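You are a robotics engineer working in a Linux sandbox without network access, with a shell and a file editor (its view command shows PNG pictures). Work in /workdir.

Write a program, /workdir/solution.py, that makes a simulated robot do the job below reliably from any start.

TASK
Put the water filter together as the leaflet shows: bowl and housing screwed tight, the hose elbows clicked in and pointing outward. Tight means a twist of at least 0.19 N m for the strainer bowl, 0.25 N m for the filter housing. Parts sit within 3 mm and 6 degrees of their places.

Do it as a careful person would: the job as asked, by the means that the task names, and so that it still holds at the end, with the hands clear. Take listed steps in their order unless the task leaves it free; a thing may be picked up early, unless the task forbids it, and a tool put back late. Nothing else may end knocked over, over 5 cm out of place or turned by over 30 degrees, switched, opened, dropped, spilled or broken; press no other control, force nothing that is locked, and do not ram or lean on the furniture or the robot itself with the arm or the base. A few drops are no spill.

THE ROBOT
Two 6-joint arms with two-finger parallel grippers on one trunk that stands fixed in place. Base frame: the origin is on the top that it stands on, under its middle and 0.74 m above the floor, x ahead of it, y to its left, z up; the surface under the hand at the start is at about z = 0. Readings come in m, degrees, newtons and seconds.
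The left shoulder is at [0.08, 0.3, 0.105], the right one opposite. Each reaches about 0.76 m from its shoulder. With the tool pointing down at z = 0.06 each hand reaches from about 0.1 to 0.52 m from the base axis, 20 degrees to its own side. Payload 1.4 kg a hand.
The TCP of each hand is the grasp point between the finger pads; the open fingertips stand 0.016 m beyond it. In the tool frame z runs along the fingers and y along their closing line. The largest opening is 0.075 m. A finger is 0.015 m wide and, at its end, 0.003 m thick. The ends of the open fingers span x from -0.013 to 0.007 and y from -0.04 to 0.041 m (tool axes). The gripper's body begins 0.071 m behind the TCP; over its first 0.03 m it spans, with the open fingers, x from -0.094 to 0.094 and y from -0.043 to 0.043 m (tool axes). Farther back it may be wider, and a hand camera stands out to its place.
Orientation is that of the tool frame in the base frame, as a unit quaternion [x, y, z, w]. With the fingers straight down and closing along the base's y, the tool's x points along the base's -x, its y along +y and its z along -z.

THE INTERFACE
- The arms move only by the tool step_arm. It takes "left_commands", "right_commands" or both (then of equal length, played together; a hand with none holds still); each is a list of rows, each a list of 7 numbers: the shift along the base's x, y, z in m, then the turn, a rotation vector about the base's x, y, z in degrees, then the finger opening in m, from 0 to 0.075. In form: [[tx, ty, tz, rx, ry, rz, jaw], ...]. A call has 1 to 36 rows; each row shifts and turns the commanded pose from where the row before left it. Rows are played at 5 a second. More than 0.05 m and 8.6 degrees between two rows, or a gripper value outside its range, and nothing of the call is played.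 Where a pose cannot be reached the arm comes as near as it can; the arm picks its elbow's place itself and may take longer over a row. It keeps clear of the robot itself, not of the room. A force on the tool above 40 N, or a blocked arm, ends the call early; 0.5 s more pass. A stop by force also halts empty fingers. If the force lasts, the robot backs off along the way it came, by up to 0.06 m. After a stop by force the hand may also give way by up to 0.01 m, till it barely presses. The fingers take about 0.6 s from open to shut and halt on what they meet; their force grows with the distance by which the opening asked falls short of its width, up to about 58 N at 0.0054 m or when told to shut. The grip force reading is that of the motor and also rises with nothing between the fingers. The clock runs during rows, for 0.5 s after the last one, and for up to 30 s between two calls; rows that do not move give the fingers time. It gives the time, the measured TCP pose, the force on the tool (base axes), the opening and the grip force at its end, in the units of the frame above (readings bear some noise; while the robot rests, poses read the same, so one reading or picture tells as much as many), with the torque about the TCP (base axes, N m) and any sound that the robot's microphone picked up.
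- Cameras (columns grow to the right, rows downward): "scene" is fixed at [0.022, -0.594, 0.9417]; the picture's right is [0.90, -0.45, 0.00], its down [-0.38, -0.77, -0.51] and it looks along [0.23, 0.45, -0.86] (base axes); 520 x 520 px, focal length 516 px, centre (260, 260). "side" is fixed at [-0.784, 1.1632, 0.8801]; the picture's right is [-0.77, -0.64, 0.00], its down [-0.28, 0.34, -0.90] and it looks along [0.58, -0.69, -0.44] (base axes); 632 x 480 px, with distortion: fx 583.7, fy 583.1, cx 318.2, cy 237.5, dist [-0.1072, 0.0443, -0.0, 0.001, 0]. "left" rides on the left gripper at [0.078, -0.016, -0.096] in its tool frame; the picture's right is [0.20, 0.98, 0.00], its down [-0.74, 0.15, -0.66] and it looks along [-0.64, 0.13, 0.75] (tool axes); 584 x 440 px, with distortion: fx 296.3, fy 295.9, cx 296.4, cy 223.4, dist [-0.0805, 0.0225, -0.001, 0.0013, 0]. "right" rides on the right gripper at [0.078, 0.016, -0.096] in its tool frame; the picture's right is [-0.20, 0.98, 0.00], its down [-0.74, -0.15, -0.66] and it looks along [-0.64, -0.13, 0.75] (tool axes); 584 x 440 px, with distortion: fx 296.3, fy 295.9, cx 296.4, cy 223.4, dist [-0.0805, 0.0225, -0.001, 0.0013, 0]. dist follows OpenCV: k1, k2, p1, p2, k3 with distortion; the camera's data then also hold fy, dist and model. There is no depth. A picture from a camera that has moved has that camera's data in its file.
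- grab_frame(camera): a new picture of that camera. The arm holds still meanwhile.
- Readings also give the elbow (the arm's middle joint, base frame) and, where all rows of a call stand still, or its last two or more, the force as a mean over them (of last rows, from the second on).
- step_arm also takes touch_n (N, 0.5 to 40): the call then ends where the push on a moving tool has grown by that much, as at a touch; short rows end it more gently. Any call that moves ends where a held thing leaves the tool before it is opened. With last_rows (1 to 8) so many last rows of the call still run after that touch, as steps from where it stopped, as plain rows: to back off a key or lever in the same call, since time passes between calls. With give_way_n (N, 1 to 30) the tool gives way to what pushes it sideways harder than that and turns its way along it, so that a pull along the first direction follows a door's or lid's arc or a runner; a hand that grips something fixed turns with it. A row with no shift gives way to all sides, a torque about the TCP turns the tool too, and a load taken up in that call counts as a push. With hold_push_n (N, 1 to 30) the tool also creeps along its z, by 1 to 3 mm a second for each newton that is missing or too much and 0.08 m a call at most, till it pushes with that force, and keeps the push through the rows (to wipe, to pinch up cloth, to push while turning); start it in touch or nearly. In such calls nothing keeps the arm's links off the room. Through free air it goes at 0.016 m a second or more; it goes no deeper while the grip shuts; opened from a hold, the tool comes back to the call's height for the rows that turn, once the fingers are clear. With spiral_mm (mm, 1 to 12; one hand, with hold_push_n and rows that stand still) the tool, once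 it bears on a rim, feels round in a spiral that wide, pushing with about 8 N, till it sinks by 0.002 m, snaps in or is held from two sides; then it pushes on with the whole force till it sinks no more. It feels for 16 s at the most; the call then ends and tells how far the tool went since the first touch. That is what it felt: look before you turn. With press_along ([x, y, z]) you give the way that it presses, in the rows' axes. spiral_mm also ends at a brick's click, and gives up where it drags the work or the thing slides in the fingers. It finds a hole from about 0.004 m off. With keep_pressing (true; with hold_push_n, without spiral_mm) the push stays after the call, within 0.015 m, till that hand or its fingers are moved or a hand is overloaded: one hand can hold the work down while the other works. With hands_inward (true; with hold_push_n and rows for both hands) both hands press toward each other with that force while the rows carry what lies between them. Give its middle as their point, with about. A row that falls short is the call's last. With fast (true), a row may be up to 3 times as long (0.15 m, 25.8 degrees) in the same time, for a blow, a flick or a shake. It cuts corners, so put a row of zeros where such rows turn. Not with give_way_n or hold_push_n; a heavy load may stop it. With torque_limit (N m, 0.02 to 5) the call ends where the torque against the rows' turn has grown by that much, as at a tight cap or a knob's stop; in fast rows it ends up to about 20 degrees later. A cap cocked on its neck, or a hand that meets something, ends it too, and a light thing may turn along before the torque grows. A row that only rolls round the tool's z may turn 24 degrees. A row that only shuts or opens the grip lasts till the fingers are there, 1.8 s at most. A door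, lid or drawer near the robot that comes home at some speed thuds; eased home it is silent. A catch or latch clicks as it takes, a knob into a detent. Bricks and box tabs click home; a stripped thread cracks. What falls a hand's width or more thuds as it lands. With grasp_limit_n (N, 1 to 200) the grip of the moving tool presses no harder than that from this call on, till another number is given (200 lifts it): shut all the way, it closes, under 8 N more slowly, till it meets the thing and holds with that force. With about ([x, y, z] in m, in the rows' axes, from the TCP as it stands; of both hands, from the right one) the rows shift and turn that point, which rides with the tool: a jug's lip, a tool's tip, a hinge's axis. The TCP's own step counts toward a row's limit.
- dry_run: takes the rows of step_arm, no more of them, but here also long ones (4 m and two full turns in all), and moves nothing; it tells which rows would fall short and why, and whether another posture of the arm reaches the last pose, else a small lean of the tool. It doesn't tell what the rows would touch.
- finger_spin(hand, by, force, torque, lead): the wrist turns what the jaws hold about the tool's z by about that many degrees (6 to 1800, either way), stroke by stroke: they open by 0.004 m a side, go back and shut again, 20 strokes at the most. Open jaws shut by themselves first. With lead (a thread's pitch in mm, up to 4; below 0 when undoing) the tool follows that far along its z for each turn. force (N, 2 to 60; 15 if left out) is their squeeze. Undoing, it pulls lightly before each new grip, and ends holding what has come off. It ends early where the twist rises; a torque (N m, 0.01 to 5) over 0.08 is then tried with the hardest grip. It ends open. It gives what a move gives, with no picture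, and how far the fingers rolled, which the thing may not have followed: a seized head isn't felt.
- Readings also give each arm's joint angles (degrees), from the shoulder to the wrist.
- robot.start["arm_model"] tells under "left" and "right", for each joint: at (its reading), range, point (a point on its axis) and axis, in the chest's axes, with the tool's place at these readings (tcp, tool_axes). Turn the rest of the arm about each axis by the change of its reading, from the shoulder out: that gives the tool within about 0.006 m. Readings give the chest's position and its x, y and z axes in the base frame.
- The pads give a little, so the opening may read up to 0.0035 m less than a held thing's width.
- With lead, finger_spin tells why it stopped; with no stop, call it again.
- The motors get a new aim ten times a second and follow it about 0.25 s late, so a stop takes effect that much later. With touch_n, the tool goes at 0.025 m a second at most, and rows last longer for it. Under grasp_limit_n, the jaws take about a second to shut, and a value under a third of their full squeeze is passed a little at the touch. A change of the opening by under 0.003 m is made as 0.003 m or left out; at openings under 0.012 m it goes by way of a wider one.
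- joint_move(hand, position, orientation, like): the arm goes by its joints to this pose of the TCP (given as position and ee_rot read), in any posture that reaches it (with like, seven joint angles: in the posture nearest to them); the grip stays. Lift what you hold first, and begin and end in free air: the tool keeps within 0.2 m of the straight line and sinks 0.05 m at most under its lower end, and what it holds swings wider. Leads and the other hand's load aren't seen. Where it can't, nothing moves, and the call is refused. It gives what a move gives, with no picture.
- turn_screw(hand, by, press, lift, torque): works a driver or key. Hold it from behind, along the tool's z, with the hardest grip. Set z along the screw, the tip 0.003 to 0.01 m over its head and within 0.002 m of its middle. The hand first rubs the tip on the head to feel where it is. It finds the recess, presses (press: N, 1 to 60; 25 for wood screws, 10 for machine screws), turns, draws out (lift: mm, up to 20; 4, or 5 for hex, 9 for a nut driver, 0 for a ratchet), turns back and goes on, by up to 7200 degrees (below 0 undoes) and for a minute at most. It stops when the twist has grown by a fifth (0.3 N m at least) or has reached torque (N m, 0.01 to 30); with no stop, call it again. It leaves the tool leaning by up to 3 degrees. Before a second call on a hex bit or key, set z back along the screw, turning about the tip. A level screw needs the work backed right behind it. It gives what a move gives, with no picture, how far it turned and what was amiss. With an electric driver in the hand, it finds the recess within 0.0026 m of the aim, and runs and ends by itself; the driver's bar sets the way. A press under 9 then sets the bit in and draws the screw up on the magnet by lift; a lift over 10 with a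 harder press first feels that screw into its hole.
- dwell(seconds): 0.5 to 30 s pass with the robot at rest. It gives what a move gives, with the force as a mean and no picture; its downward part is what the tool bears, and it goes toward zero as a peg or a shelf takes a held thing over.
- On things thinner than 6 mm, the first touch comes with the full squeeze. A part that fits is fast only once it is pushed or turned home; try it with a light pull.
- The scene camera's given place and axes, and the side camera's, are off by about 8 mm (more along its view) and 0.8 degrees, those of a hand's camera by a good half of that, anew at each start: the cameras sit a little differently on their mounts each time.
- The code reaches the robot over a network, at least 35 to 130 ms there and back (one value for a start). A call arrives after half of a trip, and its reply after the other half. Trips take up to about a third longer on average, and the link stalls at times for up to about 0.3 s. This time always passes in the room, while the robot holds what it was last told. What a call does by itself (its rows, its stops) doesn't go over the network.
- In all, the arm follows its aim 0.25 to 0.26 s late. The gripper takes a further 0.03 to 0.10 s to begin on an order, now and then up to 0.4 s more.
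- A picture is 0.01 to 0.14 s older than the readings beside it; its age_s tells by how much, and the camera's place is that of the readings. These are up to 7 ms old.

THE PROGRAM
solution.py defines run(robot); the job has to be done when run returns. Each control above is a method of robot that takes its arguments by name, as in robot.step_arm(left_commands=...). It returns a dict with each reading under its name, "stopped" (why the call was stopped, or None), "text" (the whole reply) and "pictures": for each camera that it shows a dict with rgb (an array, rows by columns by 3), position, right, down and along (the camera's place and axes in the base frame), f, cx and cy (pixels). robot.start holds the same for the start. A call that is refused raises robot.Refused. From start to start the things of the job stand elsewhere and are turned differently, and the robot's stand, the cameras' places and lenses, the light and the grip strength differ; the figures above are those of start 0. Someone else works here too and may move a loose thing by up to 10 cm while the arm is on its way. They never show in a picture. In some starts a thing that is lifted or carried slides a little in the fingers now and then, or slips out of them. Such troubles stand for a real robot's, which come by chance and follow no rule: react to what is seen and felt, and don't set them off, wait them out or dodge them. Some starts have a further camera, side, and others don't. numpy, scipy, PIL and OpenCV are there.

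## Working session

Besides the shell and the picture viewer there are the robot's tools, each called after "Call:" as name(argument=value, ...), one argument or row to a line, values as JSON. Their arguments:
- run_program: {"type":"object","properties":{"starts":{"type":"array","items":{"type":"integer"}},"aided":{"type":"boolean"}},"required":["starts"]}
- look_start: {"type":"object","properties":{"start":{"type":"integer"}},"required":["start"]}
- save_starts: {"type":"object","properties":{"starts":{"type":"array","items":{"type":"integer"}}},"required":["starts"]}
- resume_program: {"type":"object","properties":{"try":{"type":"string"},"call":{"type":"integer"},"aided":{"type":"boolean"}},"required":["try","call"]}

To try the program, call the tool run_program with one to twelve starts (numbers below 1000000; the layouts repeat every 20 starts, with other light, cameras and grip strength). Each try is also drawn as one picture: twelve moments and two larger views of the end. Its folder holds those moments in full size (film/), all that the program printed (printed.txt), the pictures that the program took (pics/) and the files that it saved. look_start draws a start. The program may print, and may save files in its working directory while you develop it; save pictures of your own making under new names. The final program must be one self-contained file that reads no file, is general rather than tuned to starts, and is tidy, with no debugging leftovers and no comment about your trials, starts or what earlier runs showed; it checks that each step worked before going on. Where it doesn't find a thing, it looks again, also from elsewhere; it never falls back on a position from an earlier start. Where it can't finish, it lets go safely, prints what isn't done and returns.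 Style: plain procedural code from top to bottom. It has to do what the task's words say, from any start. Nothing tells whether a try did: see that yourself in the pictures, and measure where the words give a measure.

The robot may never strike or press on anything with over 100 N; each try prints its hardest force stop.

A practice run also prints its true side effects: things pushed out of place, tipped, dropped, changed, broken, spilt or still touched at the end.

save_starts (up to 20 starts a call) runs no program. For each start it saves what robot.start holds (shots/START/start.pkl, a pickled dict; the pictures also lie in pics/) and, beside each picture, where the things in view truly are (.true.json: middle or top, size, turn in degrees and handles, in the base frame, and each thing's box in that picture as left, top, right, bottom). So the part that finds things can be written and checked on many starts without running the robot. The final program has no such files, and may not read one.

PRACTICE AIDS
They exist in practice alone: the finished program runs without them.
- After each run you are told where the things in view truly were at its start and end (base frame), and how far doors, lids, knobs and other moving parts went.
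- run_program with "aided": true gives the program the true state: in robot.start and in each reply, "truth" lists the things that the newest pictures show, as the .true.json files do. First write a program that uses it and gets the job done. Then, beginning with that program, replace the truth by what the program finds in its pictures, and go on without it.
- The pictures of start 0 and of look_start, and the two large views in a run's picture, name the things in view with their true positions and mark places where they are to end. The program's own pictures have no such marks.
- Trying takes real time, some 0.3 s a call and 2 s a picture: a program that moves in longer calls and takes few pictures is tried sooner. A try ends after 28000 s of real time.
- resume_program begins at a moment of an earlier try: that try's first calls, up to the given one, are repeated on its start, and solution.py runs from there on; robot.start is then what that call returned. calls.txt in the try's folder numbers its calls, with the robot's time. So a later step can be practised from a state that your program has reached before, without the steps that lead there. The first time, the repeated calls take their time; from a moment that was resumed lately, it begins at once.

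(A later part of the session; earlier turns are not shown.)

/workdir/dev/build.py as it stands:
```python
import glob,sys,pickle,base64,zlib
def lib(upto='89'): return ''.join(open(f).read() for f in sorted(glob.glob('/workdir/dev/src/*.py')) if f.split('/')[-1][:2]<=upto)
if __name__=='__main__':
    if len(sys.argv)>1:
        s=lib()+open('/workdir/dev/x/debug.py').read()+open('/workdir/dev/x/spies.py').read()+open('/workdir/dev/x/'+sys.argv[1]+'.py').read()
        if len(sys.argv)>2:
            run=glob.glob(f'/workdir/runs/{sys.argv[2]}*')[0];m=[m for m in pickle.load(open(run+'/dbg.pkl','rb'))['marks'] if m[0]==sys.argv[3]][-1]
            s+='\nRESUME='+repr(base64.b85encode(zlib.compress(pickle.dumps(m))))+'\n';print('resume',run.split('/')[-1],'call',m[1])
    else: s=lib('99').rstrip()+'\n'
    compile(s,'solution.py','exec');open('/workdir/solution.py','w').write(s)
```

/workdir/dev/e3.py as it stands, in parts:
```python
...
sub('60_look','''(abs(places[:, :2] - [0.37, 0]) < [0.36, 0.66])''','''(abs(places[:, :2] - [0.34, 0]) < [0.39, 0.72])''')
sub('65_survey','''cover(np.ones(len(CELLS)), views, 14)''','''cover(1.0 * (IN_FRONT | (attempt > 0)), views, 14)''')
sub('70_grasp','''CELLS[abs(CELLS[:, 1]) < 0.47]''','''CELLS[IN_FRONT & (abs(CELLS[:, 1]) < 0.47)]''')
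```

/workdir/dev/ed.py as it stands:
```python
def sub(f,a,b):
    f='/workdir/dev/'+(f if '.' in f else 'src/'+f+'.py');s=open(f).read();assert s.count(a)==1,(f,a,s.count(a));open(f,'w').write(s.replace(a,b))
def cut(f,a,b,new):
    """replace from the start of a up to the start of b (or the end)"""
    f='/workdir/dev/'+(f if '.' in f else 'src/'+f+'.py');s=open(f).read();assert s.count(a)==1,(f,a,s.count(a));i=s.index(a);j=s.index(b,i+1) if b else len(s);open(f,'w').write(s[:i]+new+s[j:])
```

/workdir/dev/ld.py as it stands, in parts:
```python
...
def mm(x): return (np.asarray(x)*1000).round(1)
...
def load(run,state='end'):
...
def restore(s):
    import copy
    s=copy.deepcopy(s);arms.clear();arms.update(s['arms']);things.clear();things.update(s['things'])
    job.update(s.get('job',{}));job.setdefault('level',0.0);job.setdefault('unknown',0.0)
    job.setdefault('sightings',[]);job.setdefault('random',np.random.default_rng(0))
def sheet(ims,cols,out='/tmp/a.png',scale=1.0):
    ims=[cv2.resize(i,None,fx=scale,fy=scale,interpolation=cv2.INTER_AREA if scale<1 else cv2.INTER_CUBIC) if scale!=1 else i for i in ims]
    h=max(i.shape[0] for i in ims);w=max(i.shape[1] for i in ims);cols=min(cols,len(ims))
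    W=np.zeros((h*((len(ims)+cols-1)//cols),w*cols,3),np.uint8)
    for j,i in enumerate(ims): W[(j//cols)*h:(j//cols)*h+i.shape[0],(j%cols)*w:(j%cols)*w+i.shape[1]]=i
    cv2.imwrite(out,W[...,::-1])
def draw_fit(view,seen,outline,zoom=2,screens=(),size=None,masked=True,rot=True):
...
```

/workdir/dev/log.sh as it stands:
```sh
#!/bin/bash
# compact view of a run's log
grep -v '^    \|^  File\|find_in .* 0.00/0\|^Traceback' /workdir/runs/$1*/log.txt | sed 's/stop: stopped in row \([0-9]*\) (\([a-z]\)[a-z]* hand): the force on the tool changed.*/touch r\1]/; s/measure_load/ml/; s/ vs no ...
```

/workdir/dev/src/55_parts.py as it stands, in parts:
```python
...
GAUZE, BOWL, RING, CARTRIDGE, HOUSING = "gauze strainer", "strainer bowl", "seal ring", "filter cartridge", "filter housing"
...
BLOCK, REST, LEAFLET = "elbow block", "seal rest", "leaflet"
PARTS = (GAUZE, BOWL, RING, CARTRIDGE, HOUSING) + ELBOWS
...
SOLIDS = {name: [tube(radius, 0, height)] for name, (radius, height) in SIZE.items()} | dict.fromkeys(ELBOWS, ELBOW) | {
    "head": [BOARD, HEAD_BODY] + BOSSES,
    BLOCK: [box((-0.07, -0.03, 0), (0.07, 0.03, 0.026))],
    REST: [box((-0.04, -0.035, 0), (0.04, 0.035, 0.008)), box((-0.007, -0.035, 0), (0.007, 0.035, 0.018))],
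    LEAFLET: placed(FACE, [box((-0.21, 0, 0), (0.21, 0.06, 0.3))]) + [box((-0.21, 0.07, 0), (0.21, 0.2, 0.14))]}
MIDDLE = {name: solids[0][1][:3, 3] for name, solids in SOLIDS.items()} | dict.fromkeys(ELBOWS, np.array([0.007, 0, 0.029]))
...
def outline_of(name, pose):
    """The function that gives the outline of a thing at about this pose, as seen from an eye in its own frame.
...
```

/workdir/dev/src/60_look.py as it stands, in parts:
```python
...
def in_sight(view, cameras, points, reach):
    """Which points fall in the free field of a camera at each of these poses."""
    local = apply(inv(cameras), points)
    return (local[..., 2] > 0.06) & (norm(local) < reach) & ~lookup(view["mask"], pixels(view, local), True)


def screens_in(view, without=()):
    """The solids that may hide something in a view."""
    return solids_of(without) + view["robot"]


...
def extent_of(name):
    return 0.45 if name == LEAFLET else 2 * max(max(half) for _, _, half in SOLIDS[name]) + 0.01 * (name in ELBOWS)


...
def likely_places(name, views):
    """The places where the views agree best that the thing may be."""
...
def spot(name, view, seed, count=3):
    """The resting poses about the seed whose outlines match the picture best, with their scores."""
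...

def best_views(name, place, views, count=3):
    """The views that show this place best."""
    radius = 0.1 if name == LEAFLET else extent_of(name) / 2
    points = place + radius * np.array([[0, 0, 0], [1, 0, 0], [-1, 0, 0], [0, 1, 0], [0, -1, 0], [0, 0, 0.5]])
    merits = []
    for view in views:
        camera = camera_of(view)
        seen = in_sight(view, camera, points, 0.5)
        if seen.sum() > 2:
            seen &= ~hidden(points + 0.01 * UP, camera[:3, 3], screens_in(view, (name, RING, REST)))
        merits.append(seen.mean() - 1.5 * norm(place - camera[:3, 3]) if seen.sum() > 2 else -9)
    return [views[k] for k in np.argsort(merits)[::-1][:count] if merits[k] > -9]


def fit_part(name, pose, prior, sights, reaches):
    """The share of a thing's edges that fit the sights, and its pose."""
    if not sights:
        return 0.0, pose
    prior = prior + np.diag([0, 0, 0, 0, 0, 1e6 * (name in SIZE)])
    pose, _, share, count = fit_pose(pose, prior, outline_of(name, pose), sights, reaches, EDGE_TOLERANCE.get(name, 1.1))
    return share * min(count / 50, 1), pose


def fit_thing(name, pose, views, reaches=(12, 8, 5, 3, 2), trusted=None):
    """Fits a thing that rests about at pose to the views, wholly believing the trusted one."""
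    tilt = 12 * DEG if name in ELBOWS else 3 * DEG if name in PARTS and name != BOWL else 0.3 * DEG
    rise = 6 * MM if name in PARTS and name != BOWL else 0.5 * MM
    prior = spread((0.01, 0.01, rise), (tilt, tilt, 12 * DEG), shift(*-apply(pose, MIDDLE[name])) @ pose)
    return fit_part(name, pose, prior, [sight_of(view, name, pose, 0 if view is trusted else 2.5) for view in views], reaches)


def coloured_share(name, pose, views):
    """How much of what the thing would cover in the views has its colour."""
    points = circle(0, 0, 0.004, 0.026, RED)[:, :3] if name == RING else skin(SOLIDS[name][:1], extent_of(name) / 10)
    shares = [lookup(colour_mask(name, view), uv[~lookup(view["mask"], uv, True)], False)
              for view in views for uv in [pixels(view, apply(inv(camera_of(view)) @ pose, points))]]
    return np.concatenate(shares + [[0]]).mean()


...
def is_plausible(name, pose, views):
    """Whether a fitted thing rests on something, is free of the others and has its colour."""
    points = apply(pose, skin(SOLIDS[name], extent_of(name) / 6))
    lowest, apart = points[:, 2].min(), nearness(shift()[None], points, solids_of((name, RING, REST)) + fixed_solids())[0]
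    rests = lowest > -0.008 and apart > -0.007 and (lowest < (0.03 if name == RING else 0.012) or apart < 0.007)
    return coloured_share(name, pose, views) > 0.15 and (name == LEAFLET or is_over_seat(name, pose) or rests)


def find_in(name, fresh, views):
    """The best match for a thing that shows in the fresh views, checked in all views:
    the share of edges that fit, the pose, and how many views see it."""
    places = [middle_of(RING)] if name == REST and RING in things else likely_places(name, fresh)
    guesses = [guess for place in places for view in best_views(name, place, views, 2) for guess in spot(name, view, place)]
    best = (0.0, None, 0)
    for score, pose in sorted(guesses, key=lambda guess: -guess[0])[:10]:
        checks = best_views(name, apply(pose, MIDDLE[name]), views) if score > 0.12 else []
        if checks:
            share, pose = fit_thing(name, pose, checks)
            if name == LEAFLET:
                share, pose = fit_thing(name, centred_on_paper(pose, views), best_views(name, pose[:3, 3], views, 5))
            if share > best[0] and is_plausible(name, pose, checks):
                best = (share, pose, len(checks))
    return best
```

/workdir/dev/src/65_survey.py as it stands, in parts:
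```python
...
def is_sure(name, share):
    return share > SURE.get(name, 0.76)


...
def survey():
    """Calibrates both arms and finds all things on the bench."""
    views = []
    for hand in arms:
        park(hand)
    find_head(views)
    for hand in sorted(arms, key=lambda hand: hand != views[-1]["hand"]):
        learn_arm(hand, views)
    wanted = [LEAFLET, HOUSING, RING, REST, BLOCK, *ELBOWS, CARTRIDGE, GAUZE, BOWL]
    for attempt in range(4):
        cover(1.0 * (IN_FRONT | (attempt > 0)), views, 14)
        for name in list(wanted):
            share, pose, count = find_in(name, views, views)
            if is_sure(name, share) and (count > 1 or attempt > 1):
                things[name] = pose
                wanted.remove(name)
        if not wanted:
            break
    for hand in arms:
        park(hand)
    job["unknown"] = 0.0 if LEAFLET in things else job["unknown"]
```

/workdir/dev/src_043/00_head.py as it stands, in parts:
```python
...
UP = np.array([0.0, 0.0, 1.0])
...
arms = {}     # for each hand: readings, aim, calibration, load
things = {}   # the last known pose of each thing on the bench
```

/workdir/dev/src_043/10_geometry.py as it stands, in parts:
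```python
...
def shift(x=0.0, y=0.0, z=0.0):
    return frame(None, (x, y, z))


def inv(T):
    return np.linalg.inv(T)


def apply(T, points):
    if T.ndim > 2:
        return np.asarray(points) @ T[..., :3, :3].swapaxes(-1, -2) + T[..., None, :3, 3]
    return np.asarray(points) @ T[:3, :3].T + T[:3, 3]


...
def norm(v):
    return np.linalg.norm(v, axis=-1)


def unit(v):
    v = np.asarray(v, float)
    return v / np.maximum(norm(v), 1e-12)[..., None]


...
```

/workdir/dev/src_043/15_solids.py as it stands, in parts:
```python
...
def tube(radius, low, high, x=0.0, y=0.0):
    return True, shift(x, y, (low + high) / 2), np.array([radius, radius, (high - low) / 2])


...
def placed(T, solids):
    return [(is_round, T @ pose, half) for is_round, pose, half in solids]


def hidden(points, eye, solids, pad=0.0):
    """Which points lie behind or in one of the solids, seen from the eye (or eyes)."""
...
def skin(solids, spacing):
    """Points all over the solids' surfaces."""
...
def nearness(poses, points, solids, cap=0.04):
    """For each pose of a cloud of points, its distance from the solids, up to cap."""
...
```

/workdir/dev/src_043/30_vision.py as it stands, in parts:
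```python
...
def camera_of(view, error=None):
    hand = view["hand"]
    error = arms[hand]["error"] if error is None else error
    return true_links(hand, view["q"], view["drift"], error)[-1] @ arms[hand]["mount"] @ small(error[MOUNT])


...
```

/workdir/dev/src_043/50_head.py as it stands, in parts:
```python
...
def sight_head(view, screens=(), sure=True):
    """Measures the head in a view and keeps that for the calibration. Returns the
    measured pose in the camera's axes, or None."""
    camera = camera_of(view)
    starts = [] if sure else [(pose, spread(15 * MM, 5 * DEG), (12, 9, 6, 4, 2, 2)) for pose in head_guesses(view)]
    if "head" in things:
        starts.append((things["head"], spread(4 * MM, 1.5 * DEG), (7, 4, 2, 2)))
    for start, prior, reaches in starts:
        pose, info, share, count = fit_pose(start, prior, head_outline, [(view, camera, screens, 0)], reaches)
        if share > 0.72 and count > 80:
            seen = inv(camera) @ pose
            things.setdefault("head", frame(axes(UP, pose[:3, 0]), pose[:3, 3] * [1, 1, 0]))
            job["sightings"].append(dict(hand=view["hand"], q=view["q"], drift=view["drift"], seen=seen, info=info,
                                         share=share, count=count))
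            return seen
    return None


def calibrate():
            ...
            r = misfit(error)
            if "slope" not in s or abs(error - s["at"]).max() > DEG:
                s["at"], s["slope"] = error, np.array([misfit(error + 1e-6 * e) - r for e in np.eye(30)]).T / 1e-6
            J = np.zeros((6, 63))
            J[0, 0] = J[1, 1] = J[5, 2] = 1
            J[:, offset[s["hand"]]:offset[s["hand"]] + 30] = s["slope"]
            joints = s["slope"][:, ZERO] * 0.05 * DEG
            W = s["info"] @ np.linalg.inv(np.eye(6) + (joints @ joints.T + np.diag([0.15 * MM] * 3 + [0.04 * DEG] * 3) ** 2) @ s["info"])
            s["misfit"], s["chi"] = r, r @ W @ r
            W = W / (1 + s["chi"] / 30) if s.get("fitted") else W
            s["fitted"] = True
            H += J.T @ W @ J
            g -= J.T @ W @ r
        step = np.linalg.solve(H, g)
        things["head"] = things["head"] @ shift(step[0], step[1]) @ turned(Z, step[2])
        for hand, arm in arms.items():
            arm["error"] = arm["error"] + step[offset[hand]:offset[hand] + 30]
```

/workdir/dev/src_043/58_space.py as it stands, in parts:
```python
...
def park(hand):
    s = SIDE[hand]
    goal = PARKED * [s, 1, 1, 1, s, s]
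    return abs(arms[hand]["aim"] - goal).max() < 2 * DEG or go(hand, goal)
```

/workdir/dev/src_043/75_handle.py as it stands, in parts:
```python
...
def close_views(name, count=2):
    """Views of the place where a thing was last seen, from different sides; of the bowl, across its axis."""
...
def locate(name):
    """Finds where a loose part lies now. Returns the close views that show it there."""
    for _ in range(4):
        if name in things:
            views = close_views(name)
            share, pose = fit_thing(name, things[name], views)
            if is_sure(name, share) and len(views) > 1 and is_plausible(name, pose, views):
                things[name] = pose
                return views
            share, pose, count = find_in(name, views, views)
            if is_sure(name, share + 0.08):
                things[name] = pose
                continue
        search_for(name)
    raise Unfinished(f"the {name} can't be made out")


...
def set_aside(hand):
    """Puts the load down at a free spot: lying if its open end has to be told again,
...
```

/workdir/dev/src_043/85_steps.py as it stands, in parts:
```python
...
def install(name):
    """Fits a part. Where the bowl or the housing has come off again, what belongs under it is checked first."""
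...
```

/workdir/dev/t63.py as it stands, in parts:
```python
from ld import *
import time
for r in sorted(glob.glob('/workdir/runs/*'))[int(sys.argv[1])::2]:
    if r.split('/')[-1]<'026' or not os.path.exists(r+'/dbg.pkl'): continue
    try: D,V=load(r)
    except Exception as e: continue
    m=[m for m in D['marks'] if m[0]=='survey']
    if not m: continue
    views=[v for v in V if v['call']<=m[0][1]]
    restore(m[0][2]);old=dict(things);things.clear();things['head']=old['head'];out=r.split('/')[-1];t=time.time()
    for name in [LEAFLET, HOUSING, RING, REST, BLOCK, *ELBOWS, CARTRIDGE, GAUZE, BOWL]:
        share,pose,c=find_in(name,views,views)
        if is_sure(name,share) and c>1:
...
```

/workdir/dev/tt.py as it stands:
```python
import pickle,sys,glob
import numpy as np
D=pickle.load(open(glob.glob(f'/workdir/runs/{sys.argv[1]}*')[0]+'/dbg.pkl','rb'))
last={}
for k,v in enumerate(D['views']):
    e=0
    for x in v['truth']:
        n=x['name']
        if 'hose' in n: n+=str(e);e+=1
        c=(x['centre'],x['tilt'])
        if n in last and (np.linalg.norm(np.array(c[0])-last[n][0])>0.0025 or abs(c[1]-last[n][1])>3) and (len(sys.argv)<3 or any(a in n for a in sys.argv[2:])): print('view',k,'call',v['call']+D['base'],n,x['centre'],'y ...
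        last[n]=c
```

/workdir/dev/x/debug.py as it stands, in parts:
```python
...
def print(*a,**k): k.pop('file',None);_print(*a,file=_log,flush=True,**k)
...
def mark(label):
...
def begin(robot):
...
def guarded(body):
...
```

```bash
cd /workdir/dev && for r in 038_start38 042_start27 038_start35 030_start18; do echo == $r; ./log.sh $r 200 | sed -n '1,/mark survey/p'; python3 tt.py $r | head -3; done; cat > t64.py <<'E'
from ld import *
ims=[]
for r in sys.argv[1:]:
    D,V=load(r);m=[m for m in D['marks'] if m[0]=='survey'][0]
    views=[v for v in V if v['call']<=m[1]];restore(m[2]);P=things.pop(BOWL)
    c=best_views(BOWL,apply(P,MIDDLE[BOWL]),views)
    print(r,len(views),[v['n'] for v in c],'at known',fit_thing(BOWL,P,c)[0],mm(apply(P,MIDDLE[BOWL])),P[:3,2])
    L=likely_places(BOWL,views);print(' places',[round(norm(p-apply(P,MIDDLE[BOWL]))*1000) for p in L])
    guesses = [guess for place in L for view in best_views(BOWL, place, views, 2) for guess in spot(BOWL, view, place)]
    print(' guesses',[(round(float(s),2),round(norm(apply(p,MIDDLE[BOWL])-apply(P,MIDDLE[BOWL]))*1000),round(p[2,2])) for s,p in sorted(guesses,key=lambda g:-g[0])[:16]])
    P=fit_thing(BOWL,P,c)[1]
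    ims+=[draw_fit(v,inv(camera_of(v))@P,outline_of(BOWL,P),3,size=(400,400)) for v in c]
sheet(ims,3)
E
python3 t64.py 038_start38 042_start27 043_start29 043_start26
```

```text
== 038_start38
== mark survey call 103 view 42
 found 11 t 351.0
 close_on True gap 47.1 force 21.5
 [ 127 touch r10]
 move_out orange elbow 28 calls
 plan_for gauze left merit 0.92 lean -12 w26
 close_on True gap 25.1 force 7.7
 ml True [48, 49] [0.1 0.5 2.6] [0.4 0.2 0. ]
 ml True [50, 51] [-0.1 0.2 2.4] [ 0.5 -0.1 0. ]
 sink [][-0. -0.5 0.6]
 bring_down True at [-0. -0.5 0.6]
== mark gauze on call 177 view 52
 find_on_head gauze [-0.3 -0.2 -0.1] [-0.2 -0.2 0. ]
== mark gauze done call 182 view 54
 t 532.1 cpu 109
 find_open_end [(56, -0.0), (57, -0.0), (58, 0.7), (59, 2.2), (60, 1.4), (61, 0.0), (62, 0.0)]
 plan_for bowl left merit 0.69 lean -68 w48
 close_on True gap 47.1 force 31.6
 ml True [64, 65, 66] [-0.6 0.6 1. ] [0.8 0.1 0. ]
 ml True [67, 68, 69] [-0.6 0.5 0.8] [0.7 0.1 0. ]
 sink [][ 0.3 -0.8 7.7]
 bring_down True at [ 0.3 -0.8 7.7]
== mark bowl on call 231 view 70
 find_on_head bowl [-0. 0. 7.7] [ 0.3 0.4 -0. ]
 plan_strokes left 26 lean 8.0
 twist 0.07; twist 0.0; twist -0.02; twist 0.05; twist 0.01; twist 0.06; twist 0.03; twist 0.32; twist 0.32; [ 297 stop: stopped in row 23 (left hand): the held thing left the tool; the commanded pose
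 twist 0.17; twist 0.17; twist 0.51; find_on_head bowl [ 0.1 -0.1 -0.3] [ 0.6 -0. 0. ]
== mark bowl done call 318 view 74
 t 936.5 cpu 127
 plan_for seal ring left merit 0.88 lean -15 w5
 close_on True gap 5.3 force 9.1
 ml True [77, 78] [-0.2 0.5 0.1] [-0.9 -0. 0. ]
 bring_down True at [ 0. -0.1 17.8]
== mark seal ring on call 355 view 79
 find_on_head seal ring [-0.1 0.6 -0.7] [ 0.4 -0.4 0. ]
== mark seal ring done call 360 view 81
 t 1023.0 cpu 136
 plan_for cartridge left merit 0.86 lean -24 w38
 close_on True gap 36.1 force 14.7
 ml True [84, 85] [0.6 0.2 1.7] [ 0.1 -1.2 0. ]
 sink [][1. 0.7 0.3]
 bring_down True at [1. 0.7 0.3]
== mark cartridge on call 400 view 86
 find_on_head cartridge [-0.1 -0.2 -0.8] [-0.6 0.1 0. ]
== mark cartridge done call 406 view 88
 t 1120.4 cpu 152
 find_open_end [(88, -0.0), (89, -0.0), (90, 3.0), (91, 3.0)]
 plan_for housing right merit 0.64 lean -79 w57
 close_on True gap 56.2 force 41.2
 ml True [93, 94] [-1.6 -0.1 -1.4] [-0. -0.2 -0. ]
 ml True [95, 96] [-1.8 0.3 -1.3] [ 0. -0.4 0. ]
 sink [][-0.2 0.8 7.3]
 bring_down True at [-0.2 0.8 7.3]
== mark housing on call 458 view 97
 find_on_head housing [ 0.9 -0.1 6.8] [-0.4 -0.4 0. ]
 plan_strokes left 12 lean 16.0
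 twist 0.04; twist 0.01; twist 0.06; twist 0.05; twist 0.05; twist -0.02; twist 0.06; twist 0.08; twist 0.03; twist 0.04; twist 0.05; twist 0.02; twist 0.08; twist -0.06; twist 0.01; twist 0.03; twist
== mark housing done call 574 view 101
 t 1528.7 cpu 169
 plan_for green elbow left merit 0.35 lean -90 w11 RELAY to [0.35 0.32 0.01] z[-0.9 0.5 0. ]
 close_on True gap 10.6 force 30.0
 [ 596 touch r10]
 plan_for green elbow left merit 0.67 lean 50 w48
 close_on True gap 47.1 force 20.9
 ml True [107, 108] [ 0.1 -0.2 0. ] [ 0.3 0. -0.3]
 sink [][-1. -0.4 16.5]
 [ 635 stop: stopped in row 3 (left hand): it sank and bears again, or is held from two sides; the comm ]
 sink ['spiral_mm'][-1.9 -0.2 1.2]
 bring_down True at [-1.9 -0.2 1.2]
== mark green elbow on call 639 view 109
 find_on_head green elbow [ 0.1 -0. 0.8] [ 0. 0.2 107.2]
 plan_twist left 107.2..0.0 w20 lean -20.0
 close_on True gap 20.1 force 55.1
 push True 5
 find_on_head green elbow [-0.1 0.2 -0.4] [ 0.3 0.6 -0.2]
== mark green elbow done call 671 view 113
 t 1754.5 cpu 196
 plan_for orange elbow right merit 0.69 lean 50 w48
 settle 4.0mm 0 calls
 close_on True gap 47.1 force 21.0
 ml True [116, 117] [-0. -1.8 -0.1] [-2.2 0.1 0.2]
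 ml True [118, 119] [ 0.2 -2.5 0.3] [-2.3 0.1 0.2]
 ml True [120, 121] [ 0.3 -2. -0. ] [-1.9 -0.1 0.2]
 ml True [122, 123] [ 0.3 -2.1 -0. ] [-2.1 -0.1 0.3]
 sink [][-1. 1.2 13.9]
 bring_down True at [-1. 1.2 13.9]
== mark orange elbow on call 734 view 124
 find_on_head orange elbow [ 0. -0.1 1. ] [ 0.2 -0.2 -85.6]
 plan_twist left -85.6..-74.2 w20 lean 40.0
 close_on True gap 19.8 force 54.8
 find_on_head orange elbow [0.1 0. 0.6] [ -0.4 -0.2 -74.3]
 plan_twist right -74.3..0.0 w48 lean -0.0
 close_on True gap 47.1 force 54.4
 push True 4
 find_on_head orange elbow [-0.1 0. -0.3] [-0.1 -0.3 0.7]
== mark orange elbow done call 791 view 130
 t 2004.7 cpu 218
view 45 call 134 hose elbow1 [0.226, 0.01, 0.008] yaw -31.0 tilt 90
view 48 call 154 gauze strainer [0.35, 0.098, 0.093] yaw -128.0 tilt 1
view 52 call 180 gauze strainer [0.35, 0.098, 0.074] yaw -128.0 tilt 0
== 042_start27
 find_in bowl 0.65/3
== mark survey call 82 view 31
view 34 call 104 gauze strainer [0.299, -0.002, 0.094] yaw 53.0 tilt 1
view 38 call 135 gauze strainer [0.3, -0.003, 0.074] yaw 53.0 tilt 0
view 47 call 163 strainer bowl [0.299, -0.004, 0.134] yaw 64.0 tilt 0
== 038_start35
== mark survey call 108 view 45
 found 11 t 373.0
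 plan_for gauze left merit 0.92 lean -12 w26
 close_on True gap 24.8 force 11.3
 ml True [48, 49] [-1.3 0.8 -0.2] [ 0.7 -0.2 -0. ]
 ml True [50, 51] [-1.4 0.9 -0.6] [ 0.7 0.3 -0. ]
 ml True [52, 53] [-1.3 0.7 -0.1] [ 0.3 -0.3 -0. ]
 sink [][-0.3 0.1 0.6]
 bring_down True at [-0.3 0.1 0.6]
== mark gauze on call 168 view 54
 find_on_head gauze [-0.1 0.4 -0.4] [ 0.6 -0.5 0. ]
== mark gauze done call 173 view 56
 t 479.2 cpu 84
 find_open_end [(56, -0.0), (57, -0.0), (58, 0.0), (59, 0.5), (60, 3.0), (61, 1.4)]
 plan_for bowl left merit 0.52 lean -79 w48
 close_on True gap 47.5 force 31.6
 ml True [63, 64, 65] [-0.5 -0.2 1. ] [-0.1 0.8 0. ]
 ml True [66, 67, 68] [-1.1 0.3 0.9] [-0.4 1. 0. ]
 settle 2.7mm 8 calls
 sink [][-1.5 -1.6 11.4]
 [ 230 stop: stopped in row 3 (left hand): it sank and bears again, or is held from two sides; the comm ]
 sink ['spiral_mm'][-0.1 -3.2 7.2]
 bring_down True at [-0.1 -3.2 7.2]
== mark bowl on call 234 view 69
 find_on_head bowl [-0. -0. 7.7] [-0.4 0. -0. ]
 plan_strokes left 26 lean 8.0
 twist 0.0; twist 0.05; twist 0.06; twist -0.02; twist 0.04; twist -0.02; twist 0.06; twist 0.4; find_on_head bowl [-0. -0.1 -0.7] [ 1.2 1.1 -45.3]
== mark bowl done call 294 view 73
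 t 814.8 cpu 94
 plan_for seal ring right merit 0.84 lean -15 w5
 close_on True gap 5.0 force 11.2
 ml True [76, 77] [-0.6 -1.9 1.5] [-0.1 -2.5 -0. ]
 ml True [78, 79] [-0.8 -1.3 1.2] [-0. -2.5 0. ]
 [ 321 touch r5]
 bring_down True at [ 0. 0.8 18.7]
== mark seal ring on call 331 view 80
 find_on_head seal ring [ 0.7 -0. -0.7] [-0.4 -0.4 0. ]
== mark seal ring done call 336 view 82
 t 906.8 cpu 102
 plan_for cartridge left merit 0.86 lean -24 w38
 close_on True gap 35.6 force 11.6
 settle 4.1mm 8 calls
 ml True [85, 86] [ 2.4 -0.7 -8.7] [-0.3 -1.5 -0. ]
 ml True [87, 88] [14.7 -0.6 -8.2] [ -0.6 -11.4 0. ]
 ml True [89, 90] [14.6 -0.7 -8.4] [ -0.7 -11.2 0. ]
 sink [][ 0.4 0.3 -0.2]
 bring_down True at [ 0.4 0.3 -0.2]
== mark cartridge on call 401 view 91
 find_on_head cartridge [-0.8 0.6 -0.5] [-0. 0.9 -0. ]
== mark cartridge done call 406 view 93
 t 1033.4 cpu 115
 find_open_end [(93, 0.0), (94, 3.0), (95, 3.0), (96, 3.0)]
 plan_for housing left merit 0.68 lean 50 w57
 close_on True gap 55.4 force 42.4
 ml True [98, 99] [ 0.1 -1.9 -1.1] [-1.3 1.7 0. ]
 ml True [100, 101] [ 1. -1.5 -1.5] [-1.2 1.3 0. ]
 ml True [102, 103] [ 0.4 -1.7 -0.9] [-1.2 1.7 -0. ]
 sink [][-0.6 -0.1 6.8]
 bring_down True at [-0.6 -0.1 6.8]
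== mark housing on call 461 view 104
 find_on_head housing [-0.1 -0.3 7. ] [ 0.2 0.7 90. ]
 plan_strokes left 12 lean 16.0
 twist -0.06; twist -0.06; twist 0.03; twist 0.01; twist -0.02; twist 0.01; twist 0.05; twist 0.04; twist -0.03; twist 0.11; twist 0.02; twist 0.08; twist 0.01; twist 0.06; twist 0.04; twist 0.03; twi
== mark housing done call 602 view 108
 t 1494.5 cpu 132
 plan_for green elbow left merit 0.24 lean 90 w29 RELAY to [0.26 0.08 0.01] z[-0.9 0.5 0. ]
 close_on True gap 31.7 force 21.4
 [ 620 touch r10]
 plan_for green elbow left merit 0.67 lean 50 w48
 [ 634 stop: None ["left hand out of reach, approached as far as the arm can: row 2 (row 2: the arm would meet the robot's body; short by 0.004 m and 0.0 degrees)"] ]
 pick FAILED
 plan_for green elbow left merit 0.56 lean 58 w48
 close_on True gap 47.5 force 26.3
 ml True [117, 118] [0.2 0.2 0.4] [ 0.9 -0.6 -0. ]
 sink [][-0.3 -0.2 11.3]
 bring_down True at [-0.3 -0.2 11.3]
== mark green elbow on call 676 view 119
 find_on_head green elbow [ 0. -0.3 0.3] [ -0.1 0.2 104.7]
 plan_twist left 104.7..0.0 w20 lean -20.0
 close_on True gap 20.2 force 52.9
 push True 4
 find_on_head green elbow [ 0.1 -0. -0.6] [-0.2 0.4 1.1]
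== mark green elbow done call 704 view 123
 t 1757.0 cpu 167
 plan_for orange elbow left merit 0.52 lean 90 w20 RELAY to [0.25 0.28 0.01] z[-0.5 -0.9 0. ]
 close_on True gap 20.2 force 21.0
 [ 723 touch r9]
 plan_for orange elbow right merit 0.70 lean 50 w48
 close_on True gap 47.5 force 26.2
 ml True [129, 130] [-1.4 -0.1 1.2] [-0.9 0.6 0.2]
 ml True [131, 132] [0. 0.2 1.2] [ 0.4 -0.4 -0.3]
 ml True [133, 134] [-1. -0.9 1.5] [-1.3 0.6 0.3]
 ml True [135, 136] [0.1 0.1 1.4] [ 0.4 -0.6 -0.3]
 ml True [137, 138] [-0.7 -1.2 1.7] [-1.5 0.5 0.3]
 sink [][-0.9 -0.1 10.9]
 bring_down True at [-0.9 -0.1 10.9]
== mark orange elbow on call 802 view 139
 find_on_head orange elbow [-0.1 0.2 0.9] [ 0.3 0.2 -73.1]
 plan_twist right -73.1..0.0 w48 lean -0.0
 close_on True gap 47.2 force 53.1
 push True 4
 find_on_head orange elbow [-0.4 -0.1 -0.5] [-0. 0.5 0.7]
== mark orange elbow done call 833 view 143
 t 2028.7 cpu 203
view 48 call 133 gauze strainer [0.349, 0.149, 0.093] yaw 7.0 tilt 0
view 54 call 171 gauze strainer [0.35, 0.148, 0.074] yaw 7.0 tilt 0
view 63 call 197 strainer bowl [0.351, 0.147, 0.133] yaw -174.0 tilt 1
== 030_start18
 find_in bowl 0.58/3
 find_in housing 0.57/2
 find_in housing 0.63/3
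 find_in housing 0.63/3
== mark survey call 142 view 58
view 29 call 81 filter housing [0.32, -0.303, 0.029] yaw -159.0 tilt 90
view 61 call 167 gauze strainer [0.35, 0.098, 0.093] yaw -127.0 tilt 1
view 65 call 188 gauze strainer [0.351, 0.098, 0.074] yaw -128.0 tilt 0
038_start38 42 [7, 32, 34] at known 0.6484018264840182 [199.3 262.6  23.9] [-0.8359  0.5489  0.0005]
 places [462, 135, 8, 364, 330, 423, 150, 655, 495, 96, 622, 569, 793, 327, 369, 38]
 guesses [(0.51, 386, 1), (0.46, 128, 0), (0.46, 130, 0), (0.43, 408, 1), (0.4, 442, 1), (0.39, 389, 0), (0.39, 5, 1), (0.39, 358, 0), (0.38, 343, 0), (0.38, 465, 0), (0.38, 6, 1), (0.37, 347, 0), (0.37, 1, 0), (0.37, 4, 0), (0.37, 4, 0), (0.36, 487, 0)]
042_start27 31 [12, 4, 25] at known 0.5283842794759825 [153.5 -92.1  24. ] [-0.1942  0.981   0.0002]
 places [10, 340, 293, 261, 168, 391, 255, 658, 480, 60, 743, 643, 48, 423, 187, 450]
 guesses [(0.52, 3, 0), (0.44, 8, 1), (0.41, 432, 0), (0.4, 435, 0), (0.38, 432, 0), (0.38, 432, 0), (0.37, 321, 0), (0.37, 452, 0), (0.35, 25, 0), (0.35, 447, 0), (0.34, 381, 0), (0.33, 443, 1), (0.33, 379, 0), (0.33, 25, 0), (0.33, 444, 1), (0.33, 450, 0)]
043_start29 32 [22, 19, 10] at known 0.6751054852320675 [427.5 176.1  24. ] [0.8354 0.5497 0.0014]
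 places [7, 357, 261, 342, 470, 535, 380, 138, 86, 125, 522, 247, 495, 735, 426, 447]
 guesses [(0.61, 4, 0), (0.51, 12, 1), (0.44, 126, 0), (0.43, 6, 1), (0.42, 281, 0), (0.4, 534, 0), (0.39, 4, 0), (0.39, 246, 0), (0.39, 126, 0), (0.37, 532, 0), (0.37, 270, 1), (0.36, 151, 0), (0.36, 4, 0), (0.35, 353, 0), (0.35, 353, 0), (0.33, 351, 0)]
043_start26 33 [25, 22, 13] at known 0.5863636363636363 [164.1 328.   24. ] [-0.9676  0.2523 -0.0004]
 places [583, 6, 191, 150, 297, 585, 387, 106, 422, 665, 667, 401, 547, 487, 262, 326]
 guesses [(0.51, 129, 0), (0.51, 127, 0), (0.46, 4, 0), (0.41, 605, 0), (0.38, 4, 0), (0.37, 4, 0), (0.36, 596, 1), (0.35, 6, 1), (0.34, 559, 0), (0.34, 402, 0), (0.34, 560, 0), (0.34, 583, 0), (0.33, 615, 0), (0.33, 201, 0), (0.33, 702, 0), (0.33, 611, 0)]
```

View /tmp/a.png

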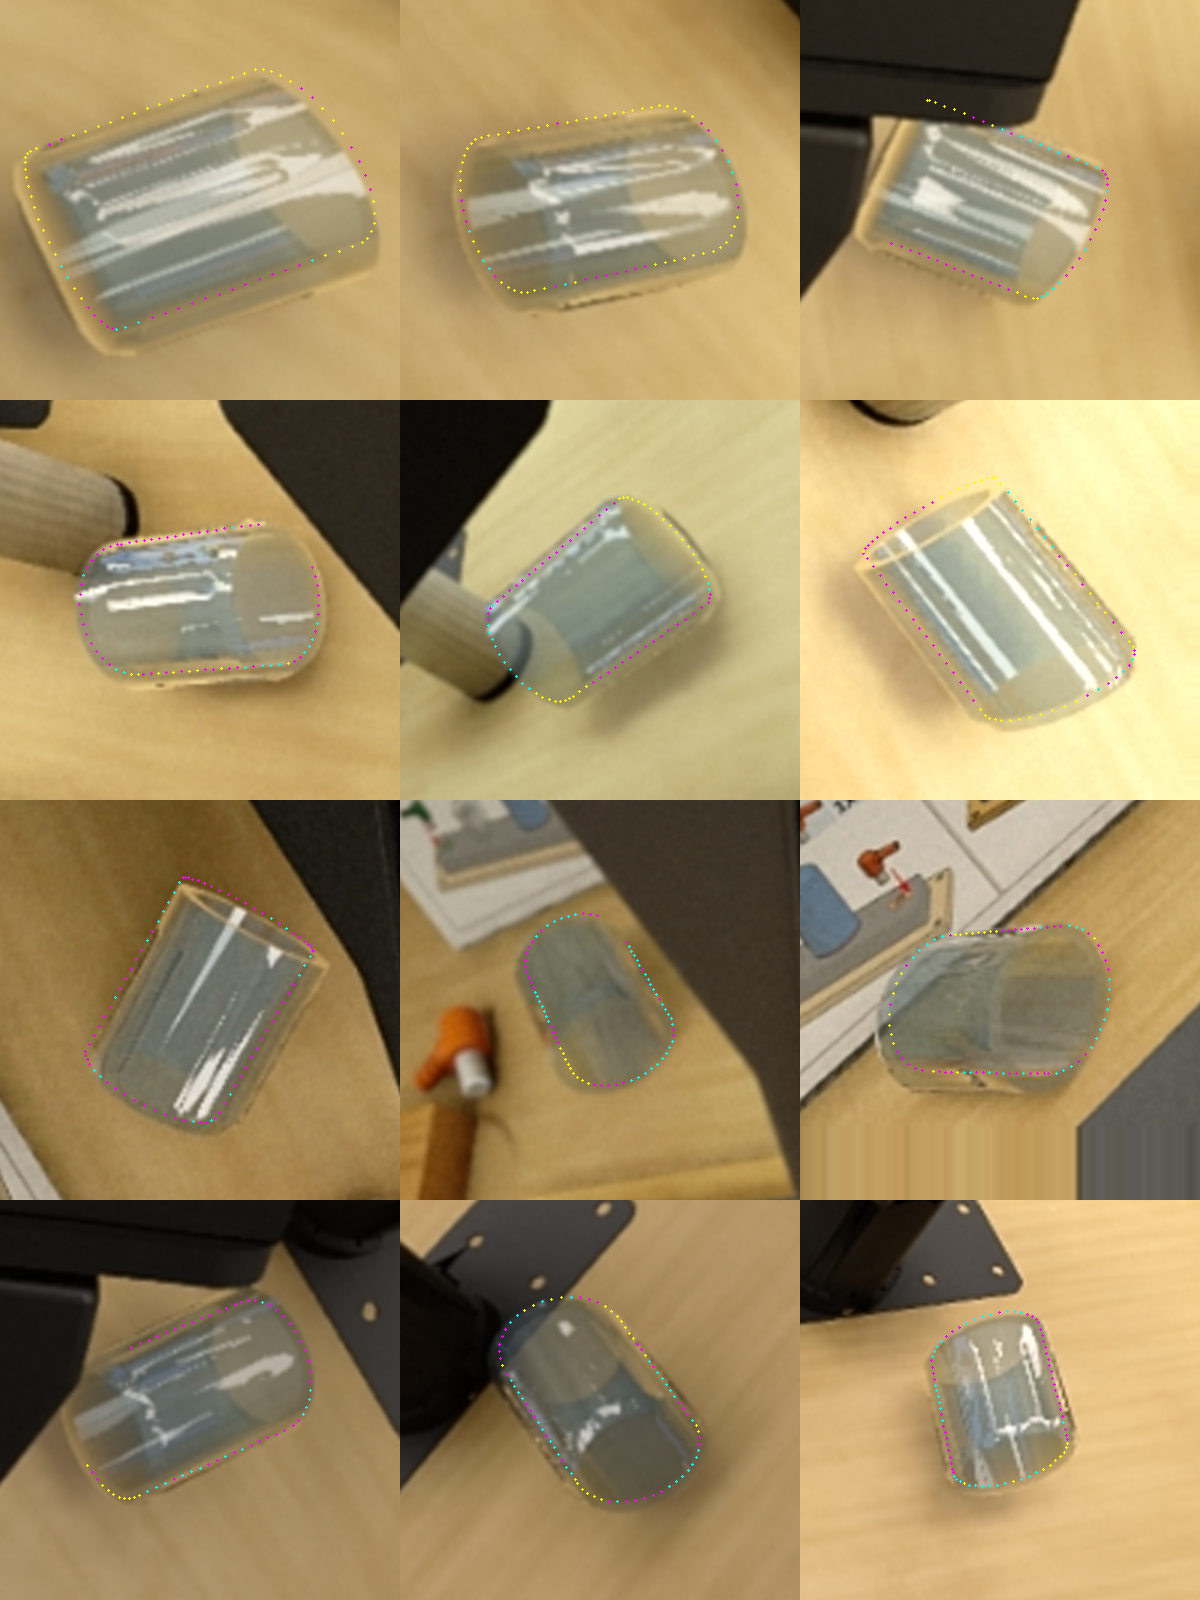

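```bash
cd /workdir/dev && cat > e4.py <<'E'
from ed import *
sub('60_look','''key=lambda guess: -guess[0])[:10]:''','''key=lambda guess: -guess[0])[:20]:''')
sub('60_look','''if score > 0.12 else []''','''if score > 0.12 and best[0] < 0.93 else []''')
sub('65_survey','''            if is_sure(name, share) and (count > 1 or attempt > 1):''','''            if is_sure(name, share + 0.03 * attempt) and (count > 1 or attempt > 1):''')
sub('65_survey','''        if not wanted:
            break
''','''        if not wanted:
            break
        del views[:-12]
''')
sub('65_survey','''    """Calibrates both arms and finds all things on the bench."""''','''    """Calibrates both arms and finds all things on the bench. What is missed may have been moved, so old views are dropped."""''')
sub('75_handle','''    for _ in range(4):
        if name in things:
            views = close_views(name)
            share, pose = fit_thing(name, things[name], views)
            if is_sure(name, share) and''','''    for attempt in range(6):
        if name in things:
            views = close_views(name)
            share, pose = fit_thing(name, things[name], views)
            if is_sure(name, share + 0.02 * attempt) and''')
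sub('75_handle','''            share, pose, count = find_in(name, views, views)
            if is_sure(name, share + 0.08):''','''            share, pose, _ = find_in(name, views, views)
            if is_sure(name, share + 0.08):''')
sub('50_head','''seen=seen, info=info,
                                         share=share, count=count))''','''seen=seen, info=info))''')
sub('50_head','''            s["misfit"], s["chi"] = r, r @ W @ r
            W = W / (1 + s["chi"] / 30) if''','''            W = W / (1 + r @ W @ r / 30) if''')
E
python3 e4.py; cat > t65.py <<'E'
from ld import *
# best false share per part: hide the true one by declaring it another known thing
import time
for r in sorted(glob.glob('/workdir/runs/*'))[int(sys.argv[1])::2]:
    if r.split('/')[-1]<'038' or not os.path.exists(r+'/dbg.pkl'): continue
    try: D,V=load(r)
    except Exception as e: continue
    m=[m for m in D['marks'] if m[0]=='survey']
    if not m: continue
    views=[v for v in V if v['call']<=m[0][1]];out=r.split('/')[-1]
    for name in PARTS:
        restore(m[0][2]);P=things.pop(name)
        t=find_in(name,views,views)[0]
        SOLIDS['x']=[tube(extent_of(name)*0.7,0,0.06)];things['x']=shift(*apply(P,MIDDLE[name])[:2])
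        best=(0,None,0)
        for vs in (views,views[-4:],views[-8:-4]):
            f=find_in(name,vs,vs)
            if f[0]>best[0]: best=f
        out+=f' {name.split()[0][:2]}{name.split()[1][:2]} {t:.2f}/{best[0]:.2f}'+(f'[{mm(best[1][:3,3]).round()} {best[1][2,2]:.0f} n{best[2]}]' if is_sure(name,best[0]+0.15) else '')
    print(out,flush=True)
E
export OMP_NUM_THREADS=1; (timeout 560 python3 t65.py 0 > /tmp/o0 2>&1 &  timeout 560 python3 t65.py 1 > /tmp/o1 2>&1; wait); cat /tmp/o0 /tmp/o1
```

```text
038_start16 gast 0.98/0.22 stbo 0.88/0.37 seri 0.95/0.00 fica 0.91/0.30 fiho 1.00/0.00 grel 0.98/0.00 orel 0.96/0.00
038_start24 gast 0.94/0.34 stbo 0.72/0.20 seri 0.94/0.00 fica 0.93/0.28 fiho 0.97/0.00 grel 0.92/0.00 orel 0.91/0.00
038_start38 gast 0.92/0.18 stbo 0.66/0.09 seri 0.95/0.00 fica 0.95/0.06 fiho 0.94/0.00 grel 0.91/0.00 orel 0.95/0.00
042_start22 gast 0.83/0.46 stbo 0.74/0.43 seri 0.97/0.00 fica 1.00/0.42 fiho 0.98/0.00 grel 0.89/0.00 orel 0.98/0.00
042_start27 gast 0.92/0.39 stbo 0.60/0.35 seri 0.96/0.00 fica 0.90/0.31 fiho 1.00/0.00 grel 0.98/0.00 orel 0.90/0.00
042_start30 gast 0.95/0.33 stbo 0.81/0.31 seri 0.97/0.00 fica 0.94/0.23 fiho 0.99/0.00 grel 1.00/0.09 orel 0.95/0.00
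042_start40 gast 0.82/0.33 stbo 0.72/0.23 seri 0.91/0.00 fica 0.87/0.00 fiho 0.98/0.00 grel 0.96/0.00 orel 0.96/0.00
038_start23 gast 0.91/0.46 stbo 0.81/0.18 seri 0.97/0.00 fica 0.87/0.57 fiho 1.00/0.00 grel 0.99/0.00 orel 0.93/0.00
038_start35 gast 0.96/0.45 stbo 0.80/0.13 seri 0.98/0.00 fica 0.92/0.19 fiho 0.98/0.00 grel 0.53/0.00 orel 0.89/0.00
038_start54 gast 0.89/0.40 stbo 0.89/0.37 seri 0.96/0.00 fica 0.89/0.23 fiho 0.94/0.00 grel 1.00/0.00 orel 0.94/0.00
042_start21 gast 0.93/0.45 stbo 0.86/0.29 seri 0.94/0.00 fica 0.94/0.21 fiho 0.97/0.00 grel 0.95/0.00 orel 0.93/0.00
042_start25 gast 0.85/0.54 stbo 0.76/0.16 seri 0.95/0.00 fica 0.92/0.23 fiho 0.94/0.00 grel 0.91/0.00 orel 0.93/0.00
042_start28 gast 0.89/0.41 stbo 0.81/0.25 seri 0.93/0.00 fica 0.92/0.28 fiho 0.98/0.00 grel 0.91/0.00 orel 0.97/0.00
042_start36 gast 0.95/0.14 stbo 0.81/0.33 seri 0.98/0.00 fica 0.91/0.22 fiho 0.99/0.00 grel 0.97/0.00 orel 0.98/0.00
```

```bash
cd /workdir/dev && sed -e 's/BOWL/NAME/g' -e 's/^ims=\[\]/ims=[];NAME=PARTS[int(sys.argv.pop(1))]/' t64.py > t66.py && python3 t66.py 5 038_start35
```

```text
038_start35 45 [26, 41, 33] at known 0.90625 [432.1 130.9   7.5] [ 0.609  -0.793  -0.0155]
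 places [10, 126, 44]
 guesses [(0.81, 2, 0), (0.8, 2, 0), (0.56, 22, 1), (0.56, 26, 1), (0.55, 11, -1), (0.54, 9, 0), (0.51, 144, 1), (0.5, 119, 1), (0.5, 102, 1), (0.48, 118, 1), (0.44, 20, -1), (0.42, 106, 0), (0.41, 20, -1), (0.4, 126, 1), (0.36, 17, 0), (0.36, 23, 0)]
```

```bash
cd /workdir/dev && cat >> t66.py <<'E'
for s,p in sorted(guesses,key=lambda g:-g[0])[:3]:
    c=best_views(NAME,apply(p,MIDDLE[NAME]),views);sh,pose=fit_thing(NAME,p,c)
    points = apply(pose, skin(SOLIDS[NAME], extent_of(NAME) / 6))
    print(sh,[v['n'] for v in c],is_plausible(NAME,pose,c),coloured_share(NAME,pose,c),points[:,2].min(),[(n,round(nearness(shift()[None],points,placed(things[n],SOLIDS[n]))[0]*1000)) for n in things])
E
python3 t66.py 5 038_start35 | tail -3
```

```text
0.8980392156862745 [26, 41, 33] False 0.6819875776397516 -0.008154824788589064 [('head', 0), ('leaflet', 40), ('filter housing', 40), ('seal ring', 40), ('seal rest', 40), ('elbow block', 40), ('orange elbow', 40), ('filter cartridge', 40), ('gauze strainer', 40), ('strainer bowl', 40)]
0.8980392156862745 [26, 41, 33] False 0.6819875776397516 -0.008154824788589064 [('head', 0), ('leaflet', 40), ('filter housing', 40), ('seal ring', 40), ('seal rest', 40), ('elbow block', 40), ('orange elbow', 40), ('filter cartridge', 40), ('gauze strainer', 40), ('strainer bowl', 40)]
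0.5961538461538461 [26, 41, 33] False 0.8782608695652174 -0.020033431375993668 [('head', -1), ('leaflet', 40), ('filter housing', 40), ('seal ring', 40), ('seal rest', 40), ('elbow block', 40), ('orange elbow', 40), ('filter cartridge', 40), ('gauze strainer', 40), ('strainer bowl', 40)]
```

View /tmp/a.png

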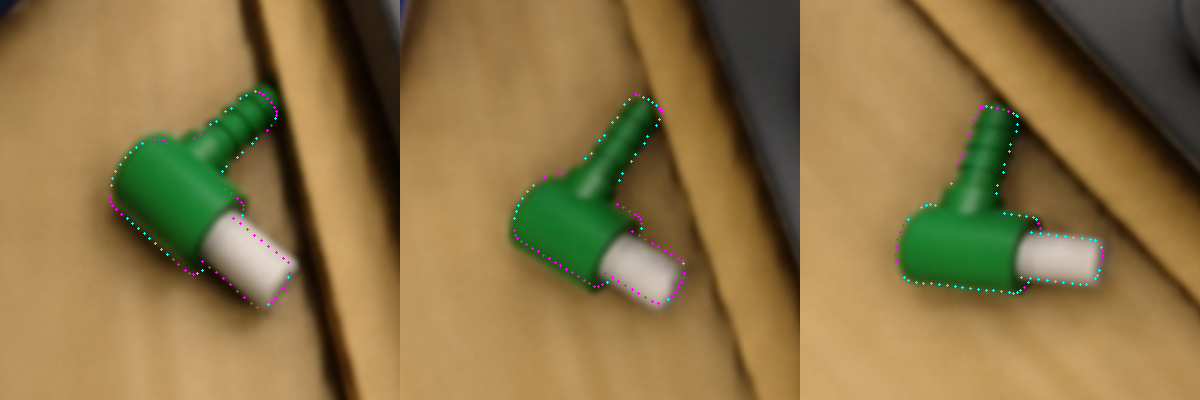

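```bash
cd /workdir/dev && cat > e5.py <<'E'
from ed import *
cut('60_look','def best_views','def fit_part','''def best_views(name, place, views, count=3):
    """The views that show this place best, from different sides."""
    radius = 0.1 if name == LEAFLET else extent_of(name) / 2
    points = place + radius * np.array([[0, 0, 0], [1, 0, 0], [-1, 0, 0], [0, 1, 0], [0, -1, 0], [0, 0, 0.5]])
    merits, ways, chosen = np.full(len(views), -np.inf), np.zeros((len(views), 3)), []
    for k, view in enumerate(views):
        camera = camera_of(view)
        seen, ways[k] = in_sight(view, camera, points, 0.5), place - camera[:3, 3]
        if seen.sum() > 2:
            seen &= ~hidden(points + 0.01 * UP, camera[:3, 3], screens_in(view, (name, RING, REST)))
        if seen.sum() > 2:
            merits[k] = seen.mean() - 1.5 * norm(ways[k])
    while len(chosen) < count and np.isfinite(merits).any():
        k = merits.argmax()
        chosen.append(views[k])
        merits -= 0.12 * np.exp(-(norm(unit(ways) - unit(ways[k])) / 0.35) ** 2)
        merits[k] = -np.inf
    return chosen


''')
E
python3 e5.py; sed -i "s/<'026'/<'030'/" t63.py; export OMP_NUM_THREADS=1; (timeout 570 python3 t63.py 0 > /tmp/o0 2>&1 & timeout 570 python3 t63.py 1 > /tmp/o1 2>&1; wait); cat /tmp/o0 /tmp/o1
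```

```text
030_start16 0.99 0.99 0.96 0.87 0.97 0.97 0.96 0.93 0.98 0.86 43
030_start18 1.00 [filter housing MISSED 0.63/3] 0.92 0.92 0.99 0.92 0.95 0.94 0.89 [strainer bowl MISSED 0.62/3] 57
030_start34 0.97 0.94 0.95 0.87 0.97 0.99 0.95 0.92 0.88 0.76 43
038_start16 0.99 1.00 0.95 0.93 0.99 0.98 0.96 0.91 0.98 0.81 49
038_start24 0.92 0.97 0.95 0.95 0.91 0.92 0.89 0.94 0.94 0.72 49
038_start38 0.97 0.94 0.97 0.89 0.97 0.95 0.95 0.95 0.92 0.66 45
042_start22 1.00[leaflet 6mm 0.0] 0.98 0.97 0.89 0.94 0.89 0.98 1.00 0.83 0.77 43
042_start27 0.97 0.93 0.96 0.77 0.99 0.96 0.90 0.84 0.92 0.71 49
042_start30 0.98 0.99 0.96 0.75 0.96 1.00 0.95 0.89 0.95 0.82 42
042_start40 1.00 0.98[filter housing 5mm 0.0] 0.91 0.89 0.94 0.96 0.93 0.87 0.80 0.73 53
043_start29 0.91 0.92 0.94 0.83 0.96 0.90 0.91 0.88 0.92 0.72 51
030_start15 0.90 1.00 0.97 0.88 0.98 0.93 0.92 0.88 0.93 0.71 50
030_start17 0.97 0.99 0.97 0.93 0.98 1.00 0.87 0.87 0.90 0.77 51
030_start19 0.95 0.93 0.97 0.91 0.94 0.94 0.96 0.92 0.92 0.67 50
038_start23 0.99 1.00 0.97 0.88 0.97 0.99 0.93 0.87 0.91 0.81 48
038_start35 0.99 0.98 0.98 0.88 0.95 0.92 0.88 0.92 0.89 0.80 54
038_start54 0.97 0.95 0.96 0.84 0.98 1.00 0.94 0.89 0.90 0.89 43
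042_start21 0.98 0.98 0.93 0.91 0.95 0.93 0.93 0.93 0.91 0.86 52
042_start25 0.97[leaflet 4mm 0.0] 0.94 0.95 0.86 0.97 0.91 0.93 0.92 0.87 0.79[strainer bowl 4mm 0.0] 60
042_start28 0.91 0.98 0.93 0.91 0.84 0.88 0.97 0.90 0.88 0.81 54
042_start36 1.00 0.99 0.98 0.87 1.00 0.96 0.98 0.91 0.95 0.81 44
```

```bash
cd /workdir/dev && cat > x/recover.py <<'E'
def body(robot):
    name=begin(robot).rpartition(' ')[0]
    set_aside([h for h in arms if arms[h]['load']][0])
    install(name);mark(name+' done')
    for hand in arms: park(hand)
run=guarded(body)
E
python3 build.py recover 043_start32 'strainer bowl dropped'
```

```text
resume 043_start32 call 191
```

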